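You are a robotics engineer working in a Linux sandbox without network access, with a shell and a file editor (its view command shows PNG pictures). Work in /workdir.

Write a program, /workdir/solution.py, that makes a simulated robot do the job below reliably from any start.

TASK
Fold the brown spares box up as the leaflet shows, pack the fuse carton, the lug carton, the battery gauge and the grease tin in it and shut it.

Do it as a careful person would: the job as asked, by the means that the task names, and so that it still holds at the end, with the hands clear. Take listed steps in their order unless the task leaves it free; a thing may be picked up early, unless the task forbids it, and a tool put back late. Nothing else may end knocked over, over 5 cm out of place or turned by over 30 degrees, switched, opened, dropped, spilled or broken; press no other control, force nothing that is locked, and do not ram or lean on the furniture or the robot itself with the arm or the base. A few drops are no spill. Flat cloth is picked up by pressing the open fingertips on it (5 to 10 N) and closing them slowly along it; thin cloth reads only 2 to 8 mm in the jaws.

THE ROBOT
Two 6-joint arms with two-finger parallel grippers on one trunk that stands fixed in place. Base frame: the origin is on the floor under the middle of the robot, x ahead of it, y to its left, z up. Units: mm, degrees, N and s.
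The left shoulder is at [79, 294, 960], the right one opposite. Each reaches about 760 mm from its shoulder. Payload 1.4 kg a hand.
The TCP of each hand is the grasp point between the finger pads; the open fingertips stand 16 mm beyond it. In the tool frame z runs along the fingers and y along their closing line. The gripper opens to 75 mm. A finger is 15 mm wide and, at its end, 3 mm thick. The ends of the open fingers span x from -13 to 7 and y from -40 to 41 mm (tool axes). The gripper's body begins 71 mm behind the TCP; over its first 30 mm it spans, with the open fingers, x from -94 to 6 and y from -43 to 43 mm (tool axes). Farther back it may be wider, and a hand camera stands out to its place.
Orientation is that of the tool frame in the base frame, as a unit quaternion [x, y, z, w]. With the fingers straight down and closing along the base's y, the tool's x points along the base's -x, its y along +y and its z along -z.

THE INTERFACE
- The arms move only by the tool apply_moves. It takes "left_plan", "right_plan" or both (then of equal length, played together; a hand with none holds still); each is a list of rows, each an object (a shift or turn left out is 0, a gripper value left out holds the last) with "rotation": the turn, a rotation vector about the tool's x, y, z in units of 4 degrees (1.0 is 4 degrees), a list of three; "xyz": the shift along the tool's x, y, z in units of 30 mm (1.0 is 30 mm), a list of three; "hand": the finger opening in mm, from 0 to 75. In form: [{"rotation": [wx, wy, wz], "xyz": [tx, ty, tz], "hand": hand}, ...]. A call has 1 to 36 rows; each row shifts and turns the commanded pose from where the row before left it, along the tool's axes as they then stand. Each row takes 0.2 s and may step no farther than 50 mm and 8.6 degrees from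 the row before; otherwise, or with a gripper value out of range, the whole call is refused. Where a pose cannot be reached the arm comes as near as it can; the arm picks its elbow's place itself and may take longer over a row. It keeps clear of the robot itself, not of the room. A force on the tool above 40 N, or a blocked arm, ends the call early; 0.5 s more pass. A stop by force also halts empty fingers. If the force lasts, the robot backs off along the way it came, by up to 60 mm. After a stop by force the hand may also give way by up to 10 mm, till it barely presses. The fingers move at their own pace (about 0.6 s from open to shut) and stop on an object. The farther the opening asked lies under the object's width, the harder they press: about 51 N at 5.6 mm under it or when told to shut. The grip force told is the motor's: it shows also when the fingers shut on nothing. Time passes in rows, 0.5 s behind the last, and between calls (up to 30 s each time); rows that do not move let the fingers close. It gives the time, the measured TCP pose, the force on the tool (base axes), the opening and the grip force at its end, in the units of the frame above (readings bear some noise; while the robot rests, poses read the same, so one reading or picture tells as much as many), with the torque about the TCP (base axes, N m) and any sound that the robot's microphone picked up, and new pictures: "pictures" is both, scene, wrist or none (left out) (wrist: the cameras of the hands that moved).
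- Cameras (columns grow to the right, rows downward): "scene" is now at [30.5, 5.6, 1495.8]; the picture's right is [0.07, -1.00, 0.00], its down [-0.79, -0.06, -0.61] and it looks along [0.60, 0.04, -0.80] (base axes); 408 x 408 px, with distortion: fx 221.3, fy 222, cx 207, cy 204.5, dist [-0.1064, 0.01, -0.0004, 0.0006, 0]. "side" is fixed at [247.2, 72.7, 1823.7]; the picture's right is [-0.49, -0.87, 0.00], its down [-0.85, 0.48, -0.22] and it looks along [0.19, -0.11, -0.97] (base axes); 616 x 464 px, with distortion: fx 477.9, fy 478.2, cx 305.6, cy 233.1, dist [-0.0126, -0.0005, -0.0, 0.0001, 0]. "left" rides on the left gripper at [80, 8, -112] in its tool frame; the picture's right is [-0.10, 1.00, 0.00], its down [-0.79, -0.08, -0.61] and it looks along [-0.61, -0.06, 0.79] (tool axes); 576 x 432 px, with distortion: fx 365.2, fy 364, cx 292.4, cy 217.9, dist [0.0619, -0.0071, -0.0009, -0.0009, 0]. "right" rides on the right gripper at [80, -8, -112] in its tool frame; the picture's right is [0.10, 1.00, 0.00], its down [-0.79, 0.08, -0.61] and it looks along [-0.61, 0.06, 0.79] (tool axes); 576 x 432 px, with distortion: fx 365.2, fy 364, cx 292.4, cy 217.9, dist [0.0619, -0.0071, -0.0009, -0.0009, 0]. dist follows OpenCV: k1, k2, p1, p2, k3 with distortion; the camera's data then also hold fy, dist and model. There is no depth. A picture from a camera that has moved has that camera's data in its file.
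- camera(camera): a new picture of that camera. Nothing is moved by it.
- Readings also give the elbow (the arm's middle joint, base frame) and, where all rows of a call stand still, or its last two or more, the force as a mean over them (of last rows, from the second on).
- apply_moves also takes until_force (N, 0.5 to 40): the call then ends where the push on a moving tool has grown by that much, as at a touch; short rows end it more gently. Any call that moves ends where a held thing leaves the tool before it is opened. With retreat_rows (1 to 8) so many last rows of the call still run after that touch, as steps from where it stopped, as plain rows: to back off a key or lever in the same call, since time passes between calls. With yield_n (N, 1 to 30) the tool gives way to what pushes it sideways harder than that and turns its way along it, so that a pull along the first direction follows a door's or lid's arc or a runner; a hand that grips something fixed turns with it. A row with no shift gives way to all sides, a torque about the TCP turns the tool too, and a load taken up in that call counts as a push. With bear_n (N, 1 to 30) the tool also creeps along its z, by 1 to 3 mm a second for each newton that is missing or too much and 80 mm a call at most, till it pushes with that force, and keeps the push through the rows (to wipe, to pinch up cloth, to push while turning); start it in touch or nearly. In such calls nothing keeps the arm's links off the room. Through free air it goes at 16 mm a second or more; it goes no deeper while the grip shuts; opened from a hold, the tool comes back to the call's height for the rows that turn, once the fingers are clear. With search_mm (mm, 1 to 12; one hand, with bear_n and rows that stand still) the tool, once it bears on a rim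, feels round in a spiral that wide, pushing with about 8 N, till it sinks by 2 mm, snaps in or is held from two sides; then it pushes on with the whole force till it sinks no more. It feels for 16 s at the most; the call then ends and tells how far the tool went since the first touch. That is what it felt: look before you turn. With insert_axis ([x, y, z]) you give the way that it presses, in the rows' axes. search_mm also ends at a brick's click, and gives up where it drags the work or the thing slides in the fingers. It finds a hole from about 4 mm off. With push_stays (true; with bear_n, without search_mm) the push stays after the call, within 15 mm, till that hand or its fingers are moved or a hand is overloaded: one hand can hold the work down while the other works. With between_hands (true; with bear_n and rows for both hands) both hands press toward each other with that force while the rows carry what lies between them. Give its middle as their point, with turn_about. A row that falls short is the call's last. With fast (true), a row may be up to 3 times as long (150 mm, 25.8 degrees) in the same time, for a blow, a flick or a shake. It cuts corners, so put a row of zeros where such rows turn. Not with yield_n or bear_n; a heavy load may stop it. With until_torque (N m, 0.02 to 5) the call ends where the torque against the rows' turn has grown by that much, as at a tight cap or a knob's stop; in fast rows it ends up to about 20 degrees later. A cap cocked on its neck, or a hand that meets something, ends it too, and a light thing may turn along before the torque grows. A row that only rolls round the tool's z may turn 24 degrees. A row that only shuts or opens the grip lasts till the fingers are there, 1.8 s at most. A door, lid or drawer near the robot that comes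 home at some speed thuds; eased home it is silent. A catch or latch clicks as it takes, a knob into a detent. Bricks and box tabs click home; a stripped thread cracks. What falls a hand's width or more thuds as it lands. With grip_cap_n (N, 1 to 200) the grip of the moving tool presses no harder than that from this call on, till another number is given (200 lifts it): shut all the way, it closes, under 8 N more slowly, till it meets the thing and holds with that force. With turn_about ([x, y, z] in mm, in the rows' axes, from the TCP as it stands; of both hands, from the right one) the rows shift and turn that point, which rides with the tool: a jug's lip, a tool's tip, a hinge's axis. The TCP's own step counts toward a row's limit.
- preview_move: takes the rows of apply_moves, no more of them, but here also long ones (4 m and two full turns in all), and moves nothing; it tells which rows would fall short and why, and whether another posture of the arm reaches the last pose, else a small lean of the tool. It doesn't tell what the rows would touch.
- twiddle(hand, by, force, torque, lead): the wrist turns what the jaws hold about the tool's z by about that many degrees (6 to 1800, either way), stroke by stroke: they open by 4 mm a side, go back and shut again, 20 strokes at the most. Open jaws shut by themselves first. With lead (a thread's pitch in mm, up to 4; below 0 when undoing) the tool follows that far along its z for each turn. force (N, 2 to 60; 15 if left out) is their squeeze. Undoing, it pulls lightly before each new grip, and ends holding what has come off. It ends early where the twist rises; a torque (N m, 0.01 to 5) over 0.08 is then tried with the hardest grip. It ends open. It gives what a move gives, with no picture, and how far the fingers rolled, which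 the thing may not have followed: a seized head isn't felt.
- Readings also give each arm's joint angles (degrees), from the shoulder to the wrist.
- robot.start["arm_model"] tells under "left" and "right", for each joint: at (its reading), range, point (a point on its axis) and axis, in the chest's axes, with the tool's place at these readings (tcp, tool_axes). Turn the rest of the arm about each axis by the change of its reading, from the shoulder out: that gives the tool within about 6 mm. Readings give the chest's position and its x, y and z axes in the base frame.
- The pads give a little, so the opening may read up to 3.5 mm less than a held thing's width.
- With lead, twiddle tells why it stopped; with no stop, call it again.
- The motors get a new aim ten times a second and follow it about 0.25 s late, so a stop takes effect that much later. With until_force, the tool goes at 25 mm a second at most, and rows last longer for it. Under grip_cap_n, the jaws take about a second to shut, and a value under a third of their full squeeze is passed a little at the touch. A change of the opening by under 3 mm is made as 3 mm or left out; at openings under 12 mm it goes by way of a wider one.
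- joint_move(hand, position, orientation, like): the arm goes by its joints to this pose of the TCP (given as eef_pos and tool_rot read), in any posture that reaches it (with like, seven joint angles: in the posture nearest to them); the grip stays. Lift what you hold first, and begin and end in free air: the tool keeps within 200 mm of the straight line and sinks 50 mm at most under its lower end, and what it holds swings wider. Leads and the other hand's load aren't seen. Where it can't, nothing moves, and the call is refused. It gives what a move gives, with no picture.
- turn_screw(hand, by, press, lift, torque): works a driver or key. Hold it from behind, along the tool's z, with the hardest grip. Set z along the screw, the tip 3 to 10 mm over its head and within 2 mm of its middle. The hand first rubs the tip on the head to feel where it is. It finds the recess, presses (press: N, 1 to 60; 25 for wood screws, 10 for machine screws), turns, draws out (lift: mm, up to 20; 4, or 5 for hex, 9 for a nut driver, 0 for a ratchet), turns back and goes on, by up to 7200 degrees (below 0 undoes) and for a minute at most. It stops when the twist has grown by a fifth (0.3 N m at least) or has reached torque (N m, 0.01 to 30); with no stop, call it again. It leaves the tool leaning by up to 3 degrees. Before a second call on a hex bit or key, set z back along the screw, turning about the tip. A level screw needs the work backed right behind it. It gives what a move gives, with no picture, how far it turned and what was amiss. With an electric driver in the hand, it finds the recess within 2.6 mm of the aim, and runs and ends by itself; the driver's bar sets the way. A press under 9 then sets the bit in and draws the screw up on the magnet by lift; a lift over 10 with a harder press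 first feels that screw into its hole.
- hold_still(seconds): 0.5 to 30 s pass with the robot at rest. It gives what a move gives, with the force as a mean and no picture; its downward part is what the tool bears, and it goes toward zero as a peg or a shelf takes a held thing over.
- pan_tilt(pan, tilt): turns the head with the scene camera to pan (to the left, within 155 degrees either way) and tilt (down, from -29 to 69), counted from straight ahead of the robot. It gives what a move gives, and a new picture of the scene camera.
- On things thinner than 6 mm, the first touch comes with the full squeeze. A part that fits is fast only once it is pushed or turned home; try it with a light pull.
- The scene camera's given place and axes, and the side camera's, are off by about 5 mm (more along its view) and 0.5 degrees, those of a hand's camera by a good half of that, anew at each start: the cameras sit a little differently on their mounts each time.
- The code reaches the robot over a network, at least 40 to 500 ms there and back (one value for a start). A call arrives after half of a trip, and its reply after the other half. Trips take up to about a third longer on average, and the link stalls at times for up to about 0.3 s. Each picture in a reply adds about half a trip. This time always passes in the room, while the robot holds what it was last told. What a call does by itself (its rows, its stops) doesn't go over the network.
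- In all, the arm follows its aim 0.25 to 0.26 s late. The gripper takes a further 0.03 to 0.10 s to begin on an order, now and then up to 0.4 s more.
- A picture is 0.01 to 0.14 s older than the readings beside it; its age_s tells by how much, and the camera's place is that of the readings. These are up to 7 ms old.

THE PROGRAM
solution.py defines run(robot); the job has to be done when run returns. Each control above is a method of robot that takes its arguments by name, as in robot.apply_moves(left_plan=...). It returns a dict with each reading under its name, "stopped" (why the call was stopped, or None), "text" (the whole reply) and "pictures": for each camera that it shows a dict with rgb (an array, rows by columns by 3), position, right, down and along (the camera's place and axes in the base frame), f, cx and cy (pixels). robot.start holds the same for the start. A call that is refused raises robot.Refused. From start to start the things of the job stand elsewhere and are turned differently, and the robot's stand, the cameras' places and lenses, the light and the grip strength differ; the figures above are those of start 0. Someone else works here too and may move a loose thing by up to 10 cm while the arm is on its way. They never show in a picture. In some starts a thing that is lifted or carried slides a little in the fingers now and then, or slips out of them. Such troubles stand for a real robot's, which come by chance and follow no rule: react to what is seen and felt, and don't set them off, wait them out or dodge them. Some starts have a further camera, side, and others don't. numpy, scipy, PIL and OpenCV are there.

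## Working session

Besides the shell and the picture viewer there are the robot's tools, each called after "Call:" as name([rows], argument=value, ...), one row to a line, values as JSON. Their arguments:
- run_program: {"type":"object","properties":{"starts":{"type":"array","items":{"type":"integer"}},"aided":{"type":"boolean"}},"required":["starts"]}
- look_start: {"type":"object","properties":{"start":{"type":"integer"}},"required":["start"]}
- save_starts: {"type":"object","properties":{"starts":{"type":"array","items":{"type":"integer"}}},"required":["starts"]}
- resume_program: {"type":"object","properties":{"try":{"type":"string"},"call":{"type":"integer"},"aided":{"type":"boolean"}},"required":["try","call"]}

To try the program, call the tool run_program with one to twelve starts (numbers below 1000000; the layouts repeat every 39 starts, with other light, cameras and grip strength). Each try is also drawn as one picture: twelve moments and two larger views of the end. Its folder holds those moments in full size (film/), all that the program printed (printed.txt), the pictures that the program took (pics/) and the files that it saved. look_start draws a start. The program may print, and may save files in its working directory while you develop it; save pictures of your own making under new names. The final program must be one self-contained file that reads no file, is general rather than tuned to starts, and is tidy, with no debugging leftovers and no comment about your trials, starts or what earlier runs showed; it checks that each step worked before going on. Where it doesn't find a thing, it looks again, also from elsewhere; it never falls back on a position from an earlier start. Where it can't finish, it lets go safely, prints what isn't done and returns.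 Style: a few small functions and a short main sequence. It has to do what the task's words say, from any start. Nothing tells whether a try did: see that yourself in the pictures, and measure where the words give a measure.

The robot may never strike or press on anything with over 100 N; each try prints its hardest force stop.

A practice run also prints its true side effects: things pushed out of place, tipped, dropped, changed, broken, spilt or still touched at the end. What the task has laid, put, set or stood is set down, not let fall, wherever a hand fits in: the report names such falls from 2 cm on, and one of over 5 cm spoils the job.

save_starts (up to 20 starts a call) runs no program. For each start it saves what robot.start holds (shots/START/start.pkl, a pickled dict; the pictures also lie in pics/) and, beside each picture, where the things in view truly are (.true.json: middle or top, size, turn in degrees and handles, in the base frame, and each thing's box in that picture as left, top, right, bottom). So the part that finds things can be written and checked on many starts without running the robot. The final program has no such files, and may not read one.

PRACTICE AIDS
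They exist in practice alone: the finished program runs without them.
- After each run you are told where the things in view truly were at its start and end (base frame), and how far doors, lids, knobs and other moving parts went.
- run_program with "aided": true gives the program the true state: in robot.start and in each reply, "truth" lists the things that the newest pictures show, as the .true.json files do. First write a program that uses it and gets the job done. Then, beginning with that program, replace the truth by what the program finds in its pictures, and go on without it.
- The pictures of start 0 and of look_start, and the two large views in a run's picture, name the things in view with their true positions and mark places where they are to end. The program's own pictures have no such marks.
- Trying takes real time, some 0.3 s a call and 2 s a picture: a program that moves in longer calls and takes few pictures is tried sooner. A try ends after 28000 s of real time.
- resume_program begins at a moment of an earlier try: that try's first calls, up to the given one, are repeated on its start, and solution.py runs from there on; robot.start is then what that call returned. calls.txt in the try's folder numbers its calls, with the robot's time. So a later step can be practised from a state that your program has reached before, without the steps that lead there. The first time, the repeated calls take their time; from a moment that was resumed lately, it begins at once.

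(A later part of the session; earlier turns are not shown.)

```bash
cd /workdir && ls && ls src dev && wc -l src/*.py
```

```text
dev
old
pics
runs
shots
solution.py
src
start0
dev:
S.py
__pycache__
avg.npy
avg.py
build.py
cal
ck
common.py
errfit.py
fitlog.py
fits.pkl
fric.py
kin.py
lib.py
lp.py
mont.py
o1.py
off.py
offcal.py
p
pl.py
prev.pkl
prev.py
r2.py
r3.py
reach.py
rect.py
rl.py
stiff.py
t1.py
t10.py
t11.py
t12.py
t13.py
t14.py
t15.py
t16.py
t17.py
t18.py
t19.py
t2.py
t20.py
t21.py
t3.py
t4.py
t5.py
t6.py
t7.py
t8.py
t9.py
tables.pkl
tips.py
u.py
v1.py
v2.py
v3.py
vis.py

src:
a_geom.py
b_arm.py
c_box.py
d_see.py
e_find.py
f_plan.py
g_move.py
h_cal.py
i_fold.py
j_roll.py
k_work.py
  178 src/a_geom.py
  163 src/b_arm.py
  125 src/c_box.py
  203 src/d_see.py
   62 src/e_find.py
  148 src/f_plan.py
   50 src/g_move.py
   71 src/h_cal.py
  251 src/i_fold.py
  153 src/j_roll.py
   56 src/k_work.py
 1460 total
```

```bash
cd /workdir && cat src/a_geom.py src/b_arm.py src/c_box.py
```

```text
import itertools
import re

import cv2
import numpy as np
from scipy.optimize import least_squares
from scipy.spatial.transform import Rotation

# ---------------------------------------------------------------- geometry

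TABLE = 740.0
EX, EY, EZ = np.eye(3)
ZERO = np.zeros(3)
DOWN = np.diag([-1.0, 1.0, -1.0])


class Trouble(Exception):
    """A step that could not be done."""


def vec(*v):
    return np.array(v, float)


def norm(v):
    return np.sqrt((v * v).sum(-1))


def unit(v):
    return v / (norm(v)[..., None] + 1e-12)


def dot(a, b):
    return (a * b).sum(-1)


def cross(a, b):
    return a[..., (1, 2, 0)] * b[..., (2, 0, 1)] - a[..., (2, 0, 1)] * b[..., (1, 2, 0)]


def apply(R, v):
    return dot(R, np.asarray(v)[..., None, :])


def least(*values):
    return np.min(np.broadcast_arrays(*values), axis=0)


def sind(a):
    return np.sin(np.radians(a))


def cosd(a):
    return np.cos(np.radians(a))


def wrap(angle):
    return (angle + 180) % 360 - 180


def turned(w):
    """Rotation matrix of a rotation vector in degrees."""
    w = np.radians(np.asarray(w, float))
    if w.ndim == 1:
        return cv2.Rodrigues(w)[0]
    return Rotation.from_rotvec(w.reshape(-1, 3)).as_matrix().reshape(w.shape + (3,))


def turn_of(R):
    return np.degrees(Rotation.from_matrix(R).as_rotvec())


def frame(z, x):
    z = unit(np.asarray(z, float))
    x = unit(x - np.dot(x, z) * z)
    return np.c_[x, cross(z, x), z]


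# ---------------------------------------------------------------- arm model
# Joints: yaw, shoulder, elbow, wrist pitch, wrist yaw, roll (degrees, alike for both arms).
# These functions also take whole arrays of poses.

UPPER, FORE, CRANK = 263.9, 252.2, 13.8
LOWEST, HIGHEST = vec(-110, -60, 22, -88, -88, -118), vec(110, 118, 172, 88, 88, 118)
STIFFNESS = np.radians(vec(80, 80, 80, 10, 10, 10))
FRICTION = vec(.25, .83, .58, .43, .47, .4)
MASSES = np.triu(np.tile(vec(0, 1.47, .98, .47, .4, .65), (6, 1)))


def chain(root, q):
    """TCP place and axes, and each joint's place and axis."""
    yaw, lift, elbow, pitch, swing, roll = (q[..., i, None] for i in range(6))
    out, n = cosd(yaw) * EX + sind(yaw) * EY, cosd(yaw) * EY - sind(yaw) * EX
    upper, fore, d = (sind(a) * out + cosd(a) * EZ for a in (lift, lift + elbow - CRANK, lift + elbow + pitch))
    points = root + np.stack([0 * d, 20 * out, UPPER * upper, FORE * fore, 74 * d, 0 * d], -2).cumsum(-2)
    z, x0 = cosd(swing) * d + sind(swing) * n, cross(n, d)
    x = cosd(roll) * x0 + sind(roll) * cross(z, x0)
    return (points[..., 4, :] + 166 * z + 44.5 * x, np.stack([x, cross(z, x), z], -1), points,
            np.stack([EZ + 0 * n, n, n, n, -x0, z], -2))


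def joints(root, p, R):
    """Joint angles for a TCP pose; out of reach, the elbow's angle goes on below its limit."""
    x, z = R[..., 0], R[..., 2]
    w = p - 44.5 * x - 166 * z - root
    out = unit(w * (1, 1, 0))
    n = cross(EZ, out)
    d = unit(z - dot(z, n)[..., None] * n)
    r, h, x0 = dot(w - 74 * d, out) - 20, w[..., 2] - 74 * d[..., 2], cross(n, d)
    bend = (r * r + h * h - UPPER ** 2 - FORE ** 2) / (2 * UPPER * FORE)
    elbow = np.arccos(np.clip(bend, -1, 1)) - np.clip(bend - 1, 0, 1)
    lift = np.arctan2(r, h) - np.arctan2(FORE * np.sin(elbow), UPPER + FORE * np.cos(elbow))
    pitch = np.arctan2(dot(d, out), d[..., 2]) % (2 * np.pi)
    q = [np.arctan2(out[..., 1], out[..., 0]), lift, elbow, pitch - lift - elbow,
         np.arcsin(np.clip(dot(z, n), -1, 1)), np.arctan2(dot(x, cross(z, x0)), dot(x, x0))]
    return np.degrees(np.stack(q, -1)) + vec(0, 0, CRANK, -CRANK, 0, 0)


def joint_margin(q):
    return (np.minimum(q - LOWEST, HIGHEST - q) * vec(1, 1, .6, 1, 1, 1)).min(-1)


def weight_torque(links):
    _, R, P, axes = links
    centres = np.concatenate([P[..., :1, :], (P[..., 1:4, :] + P[..., 2:5, :]) / 2,
                              P[..., 4:, :] + vec(10, 75)[:, None] * R[..., None, :, 2]], -2)
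    return 9.81e-3 * cross(MASSES @ centres - MASSES.sum(1)[:, None] * P, axes)[..., 2]


def finger_balls():
    """One finger as balls (x, y outward from its pad, z, radius) in the tool frame."""
    balls = []
    for z, x0, x1, thick in ((13, -2, 3, 3), (0, -10, 3, 5), (-15, -19, 2, 8), (-32, -32, 0, 13),
                             (-48, -52, -2, 18), (-64, -84, -4, 22)):
        for x in np.linspace(x0, x1, max(2, int((x1 - x0) / 12) + 1)):
            r = thick * (1 - .6 * (x1 - x) / (x1 - x0 + 20)) / 2
            balls.append((x, r, z, r + 1))
    return np.array(balls)


FINGERS = np.vstack([finger_balls(), finger_balls() * vec(1, -1, 1, 1)])
PALM = np.array([(x, y, -82, 15) for x in (-82, -57, -32, -7) for y in (-32, 0, 32)]
                + [(-44.5, 0, z, 31) for z in (-110, -135, -160)]
                + [(80, 0, -112, 22), (50, 0, -114, 9), (25, 0, -115, 9), (0, 0, -116, 9), (-85, 0, -112, 20)])
HAND = np.vstack([FINGERS, PALM])
HAND_OUTLINE = np.array([(3, 2, 13, 3), (3, -2, 13, 3), (-82, 32, -82, 15), (-82, -32, -82, 15), (-7, 32, -82, 15),
                         (-7, -32, -82, 15), (80, 0, -112, 22)])


def with_radii(centres, radii):
    return np.concatenate([centres, np.broadcast_to(radii, centres.shape[:-1])[..., None]], -1)


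def hand_balls(p, R, opening, hand=HAND):
    spread = (np.sign(hand[:, 1]) * (hand[:, 2] > -70))[:, None] * EY * np.asarray(opening)[..., None, None] / 2
    return with_radii(p[..., None, :] + (hand[:, :3] + spread) @ np.swapaxes(R, -1, -2), hand[:, 3])


def arm_balls(links, opening, hand=HAND):
    """The hand, wrist and forearm as balls (x, y, z, radius)."""
    p, R, P, axes = links
    elbow, pitch, swing, m = P[..., 2, :], P[..., 3, :], P[..., 4, :], axes[..., 4, :]
    rest = [swing, swing + 40 * m, swing + 55 * m, pitch + 35 * m + (swing - pitch) / 3]
    rest += [pitch + (elbow - pitch) * t for t in ((0, .2, .4, .6, .8, 1) if hand is HAND else (0,))]
    radii = ([33, 33, 32, 28] + [38] * 6)[:len(rest)]
    return np.concatenate([hand_balls(p, R, opening, hand), with_radii(np.stack(rest, -2), radii)], -2)


def gap(balls, others):
    """How far each set of balls keeps from one other set."""
    a, b = balls[..., :3], others.reshape(-1, 4)
    far = np.sqrt(np.abs(dot(a, a)[..., None] + dot(b[:, :3], b[:, :3]) - 2 * a @ b[:, :3].T))
    return ((far - b[:, 3]).min(-1, initial=999) - balls[..., 3]).min(-1)


def trunk_gap(balls):
    ahead, over = np.maximum(balls[..., 0] - 160, 0), np.maximum(abs(balls[..., 2] - 875) - 25, 0)
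    return (np.hypot(ahead, over) - balls[..., 3]).min(-1)
# ---------------------------------------------------------------- arm control

TIP = vec(3, 0, 16)
FLEX = vec(0, .06, .2, .26, .25, .25)
BACKLASH = vec(.13, .07, .02, .05, .04, .07)
ROOTS = {'left': vec(60, 300, 960), 'right': vec(60, -300, 960)}
STILL = dict(xyz=[0, 0, 0])


class Step:
    """A true tool pose with its opening, and the force and moment (N m) that the tool is to exert there."""

    def __init__(self, p, R, opening, force=ZERO, moment=ZERO):
        self.p, self.R, self.opening, self.force, self.moment = self.parts = p, R, opening, force, moment

    def __getitem__(self, index):
        return Step(*(part[index] for part in self.parts))

    def tip(self, finger=0):
        """The end of one finger (-1 or 1 along the tool's y), or the middle between them."""
        return self.p + self.R @ (TIP + finger * (self.opening / 2 + HALF) * EY)

    def but(self, shift=ZERO, opening=None):
        """The step without its load, shifted or opened otherwise."""
        return Step(self.p + shift, self.R, self.opening if opening is None else opening)

    def pushing(self, force, at=None, moment=ZERO):
        lever = ((self.tip() if at is None else at) - self.p) / 1000
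        return Step(self.p, self.R, self.opening, self.force + force, self.moment + moment + cross(lever, force))


def stack(steps):
    return Step(*(np.array(part, float) for part in zip(*(step.parts for step in steps))))


def with_tip(point, R, opening, finger=0):
    return Step(point - Step(ZERO, R, opening).tip(finger), R, opening)


class Arm:
    """One arm, driven in true poses: its joint offsets, give and friction are allowed for."""

    def __init__(self, robot, side):
        self.robot, self.side, self.root = robot, side, ROOTS[side]
        self.offset, self.flex, self.mount = np.zeros(6), FLEX.copy(), np.zeros(6)
        self.droop, self.slack = np.zeros(6), np.zeros(6)
        self.home = Step(self.root * vec(0, 1.6, 1) + vec(250, 0, 20), DOWN, 75)
        self.read(robot.start)
        self.rebase()
        self.told, self.grip, self.gains = min(self.width, 75.0), 0, 1
        view = View(robot.start['pictures'][side])
        self.camera = self.R.T @ view.R, self.R.T @ (view.t - self.p)

    def read(self, reply):
        self.reply, self.p = reply, np.array(reply[self.side + '_eef_pos'])
        self.R = Rotation.from_quat(reply[self.side + '_tool_rot']).as_matrix()
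        self.width = reply[self.side + '_gripper_width']
        self.q = joints(ROOTS[self.side], self.p, self.R)

    def rebase(self):
        """Carry on from the measured pose, as the robot does after a stop."""
        self.sent, self.aim, self.wish, self.torque = (self.p, self.R), self.q, self.q, np.zeros(6)
        self.step = self.pose()

    def joint_error(self, q, torque, slack):
        load = weight_torque(chain(ZERO, q)) - .55 * torque
        return self.offset + self.flex * load + .07 * np.tanh(load / .1) - BACKLASH * slack

    def pose(self):
        return Step(*chain(self.root, self.q + self.joint_error(self.q, self.torque, self.slack))[:2], self.width)

    def angles(self, step):
        return joints(self.root, step.p, step.R)

    def load(self, step):
        p, _, points, axes = chain(self.root, self.angles(step))
        return dot(axes, cross(p[..., None, :] - points, step.force[..., None, :]) / 1000 + step.moment[..., None, :])

    def aims(self, step):
        """The joint angles that the motors are told for a step."""
        q, torque = self.angles(step), self.load(step)
        return q - self.joint_error(q, torque, 0) + torque / STIFFNESS

    def balls(self, step, hand=HAND):
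        return arm_balls(chain(self.root, self.angles(step)), step.opening, hand)

    def aimed_balls(self, step):
        """Where the robot believes that it is sending the arm."""
        return arm_balls(chain(ROOTS[self.side], self.aims(step)), step.opening)

    def rows(self, q, torque, opening):
        """Rows that bring the true joint angles to q while the joints exert this torque."""
        wish = q - self.joint_error(q, torque, 0)
        aim = wish + torque / STIFFNESS
        self.slack = np.clip(self.slack + (aim - self.aim) / .1, -1, 1)
        self.aim, self.torque, self.wish = aim, torque, wish + BACKLASH * self.slack
        told = np.clip(aim + (FRICTION + BACKLASH) * self.slack - self.droop, LOWEST + .5, HIGHEST - .5)
        (p0, R0), (p, R) = self.sent, chain(ROOTS[self.side], told)[:2]
        self.sent, w = (p, R), turn_of(R0.T @ R)
        if self.grip:
            self.told = 0.0
        elif abs(opening - self.told) >= 3.05:
            self.told = float(np.clip(opening, 0, 75))
        n = int(max(norm(p - p0) / 48, norm(w) / 8.4)) + 1
        return [dict(xyz=((R0 @ turned(w * i / n)).T @ (p - p0) / n / 30).tolist(), rotation=(w / n / 4).tolist(),
                     hand=self.told) for i in range(n)]

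    def plan(self, step, pace):
        """Rows along a straight line to a step; pace is in mm a row."""
        a, self.step, rows = self.step, step, []
        w, t0, t1 = turn_of(step.R @ a.R.T), self.torque, self.load(step)
        n = int(max(norm(step.tip() - a.tip()), 4.5 * norm(w), 3 * abs(t1 - t0).max()) / pace) + 1
        for s in np.arange(1, n + 1) / n:
            between = with_tip(a.tip() + s * (step.tip() - a.tip()), turned(s * w) @ a.R, 0)
            rows += self.rows(self.angles(between), t0 + s * (t1 - t0), a.opening + s * (step.opening - a.opening))
        return rows

    def go(self, *steps, pace=12):
        play({self: steps}, pace)

    def wait(self, rows=4):
        self.go(*[self.step] * rows)


def send(plans):
    """Play rows for one or both arms and let them come to rest; gives the row at which card left the jaws, if any."""
    robot, count = next(iter(plans)).robot, max(map(len, plans.values())) + 2
    for i in range(0, count, 36):
        n = min(36, count - i)
        rows = {arm.side + '_plan': (r[i:i + n] + [STILL] * n)[:n] for arm, r in plans.items()}
        try:
            reply = robot.apply_moves(pictures='none', grip_cap_n=max(arm.grip for arm in plans) or 200, **rows)
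            ended = reply['stopped'] or 'out of reach' in reply['text'] and 'out of reach'
        except robot.Refused as refusal:
            reply, ended = robot.hold_still(seconds=.5), str(refusal)
        for arm in next(iter(plans)).pair:
            arm.read(reply)
            if ended:
                arm.rebase()
        slipped = ended and re.search(r'row (\d+).*left the tool', ended)
        if slipped:
            return i + int(slipped[1])
        if ended:
            raise Trouble('a move was cut short: ' + ended)


def play(paths, pace=12):
    """Move arms through their steps, in time with each other."""
    for _ in range(3):
        plans, ends = {arm: [] for arm in paths}, []
        for steps in zip(*paths.values()):
            for arm, step in zip(paths, steps):
                plans[arm] += arm.plan(step, pace)
            ends.append(max(map(len, plans.values())))
            for rows in plans.values():
                rows += [STILL] * (ends[-1] - len(rows))
        held = {other: other.step for other in arm.pair if other not in paths}
        stop = send(plans)
        if not stop:
            return
        for other, step in held.items():
            send({other: other.plan(step, 6)})
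        paths = {arm: steps[np.searchsorted(ends[:-1], stop):] for arm, steps in paths.items()}
# ---------------------------------------------------------------- the box
# Box frame: origin on the table under the middle of the base, lid toward +y, front wall toward -y.

HALF = 1.5


def make_panels():
    """name: (parent, hinge point, hinge axis, outline when flat, the outline's cut edges)"""
    def both(*pts):
        return list(pts) + [(-x, y) for x, y in pts[::-1]]
    panels = {
        'base': (None, (0, 0), (1, 0), both((96.5, -76.5), (96.5, 76.5)), []),
        'front': ('base', (0, -76.5), (-1, 0), both((96.5, -124.7), (96.5, -76.5)), [0, 2]),
        'top': ('front', (0, -124.7), (-1, 0), both((92.9, -131.4), (92.9, -124.7)), [0, 2]),
        'inner': ('top', (0, -131.4), (-1, 0), both((90, -178), (92.8, -131.4)), [0, 2, 3]),
        'back': ('base', (0, 76.5), (1, 0), both((96, 76.5), (96, 124.6)), [0, 2]),
        'lid': ('back', (0, 124.6), (1, 0), both((92, 124.6), (92, 267.6)), []),
        'flap': ('lid', (0, 267.6), (1, 0), both((86, 267.6), (75, 307)), [0, 1, 2])}
    for s in (1, -1):
        for name, parent, hinge, axis, outline, cut in (
                ('side', 'base', (96.5, 0), (0, -s), [(96.5, -73.3), (144.5, -73.3), (144.5, 73.3), (96.5, 73.3)], [1]),
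                ('front ear', ('side', s), (120, -73.3), (-1, 0),
                 [(99.5, -133.5), (132, -133.5), (142.5, -115), (142.5, -73.3), (99.5, -73.3)], [0, 1, 2, 4]),
                ('back ear', ('side', s), (120, 73.3), (1, 0),
                 [(99.5, 73.3), (142.5, 73.3), (142.5, 109), (132, 127.5), (99.5, 127.5)], [1, 2, 3, 4]),
                ('wing', 'lid', (92, 211), (0, -s),
                 [(92, 130.5), (103.5, 135.5), (115, 146), (124.3, 160.8), (131, 176), (131, 246), (92, 260)],
                 [0, 1, 2, 3, 4, 5])):
            panels[name, s] = (parent, (s * hinge[0], hinge[1]), axis, [(s * x, y) for x, y in outline], cut)
    return {name: (parent, vec(*hinge, HALF), vec(*axis, 0), np.array([(x, y, HALF) for x, y in outline]), cut)
            for name, (parent, hinge, axis, outline, cut) in panels.items()}


PANELS = make_panels()
AREAS = {name: cv2.contourArea(panel[3][:, :2].astype(np.float32)) for name, panel in PANELS.items()}


def lineage(name):
    """A panel and those that it hangs on."""
    return [name] + lineage(PANELS[name][0]) if name else []


def title(name):
    return name if isinstance(name, str) else ('right ' if name[1] > 0 else 'left ') + name[0]


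def make_edges(step=4):
    """Points along the cut edges: panel number, place and outward direction."""
    found = []
    for k, (name, (_, _, _, outline, cut)) in enumerate(PANELS.items()):
        for i in cut:
            a, b = outline[i], outline[(i + 1) % len(outline)]
            length, d = np.linalg.norm(b - a), unit(b - a)
            out = cross(d, EZ) * np.sign(cross(d, EZ) @ (a - outline.mean(0)))
            n = max(1, int((length - 3) / step))
            for p in a + d * (1.5 + (np.arange(n)[:, None] + .5) / n * (length - 3)):
                tab = abs(abs(p[0]) - 52.5) if name == 'inner' and i == 3 else 99
                if not 15.5 < tab < 19.5:
                    found.append((k, *(p + out * 2.7 * (tab < 16)), *out))
    for s in (1, -1):
        for x in np.arange(37, 70, step):
            found += [(0, s * x, -73.5, HALF, 0, 1, 0), (0, s * x, -68.5, HALF, 0, -1, 0)]
        found += [(0, s * 34, -71, HALF, s, 0, 0), (0, s * 72, -71, HALF, -s, 0, 0)]
    found = np.array(found)
    return found[:, 0].astype(int), found[:, 1:4], found[:, 4:]


EDGE_PANEL, EDGE_AT, EDGE_OUT = make_edges()


class Box:
    """Where the box lies and how far each crease is folded (degrees)."""

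    def __init__(self, x, y, yaw, angles=()):
        self.x, self.y, self.yaw = self.place = x, y, yaw
        self.t, self.R = vec(x, y, TABLE), turned(yaw * EZ)
        self.angles = {**dict.fromkeys(PANELS, 0), **dict(angles)}
        self.frames = {None: (self.R, self.t)}
        for name, (parent, hinge, axis, _, _) in PANELS.items():
            Q, (R, t) = turned(axis * self.angles[name]), self.frames[parent]
            self.frames[name] = (R @ Q, t + R @ (hinge - Q @ hinge))
        del self.frames[None]

    def moved(self, x, y, yaw):
        return Box(x, y, yaw, self.angles)

    def bent(self, angles):
        return Box(*self.place, {**self.angles, **angles})

    def at(self, x, y, z=0, panel='base'):
        """Where a point of the flat blank now is."""
        R, t = self.frames[panel]
        return t + R @ vec(x, y, z)

    def way(self, x, y, z=0, panel='base'):
        return self.frames[panel][0] @ vec(x, y, z)

    def outline(self, name):
        R, t = self.frames[name]
        return PANELS[name][3] @ R.T + t

    def flat(self):
        """The panels that lie on the table."""
        return [name for name in PANELS if self.outline(name)[:, 2].max() < TABLE + 9]

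    def handles(self):
        """The sides that stand high enough to be taken by their faces."""
        return [('side', s) for s in (1, -1) if self.angles['side', s] > 42]

    def corners(self):
        return np.vstack([self.outline(name) for name in PANELS])

    def edges(self):
        R, t = (np.array(a)[EDGE_PANEL] for a in zip(*self.frames.values()))
        return apply(R, EDGE_AT) + t, apply(R, EDGE_OUT), R[:, :, 2]

    def gap(self, balls, skip=()):
        """How far each set of balls (x, y, z, radius) keeps from the card."""
        found = np.full(balls.shape[:-2], 999.)
        for name, (R, t) in self.frames.items():
            if name not in skip:
                outline, flat = PANELS[name][3], (balls[..., :3] - t) @ R
                far = norm(flat - flat.clip(outline.min(0), outline.max(0)))
                found = np.minimum(found, (far - balls[..., 3]).min(-1, initial=999) - HALF)
        return found
```

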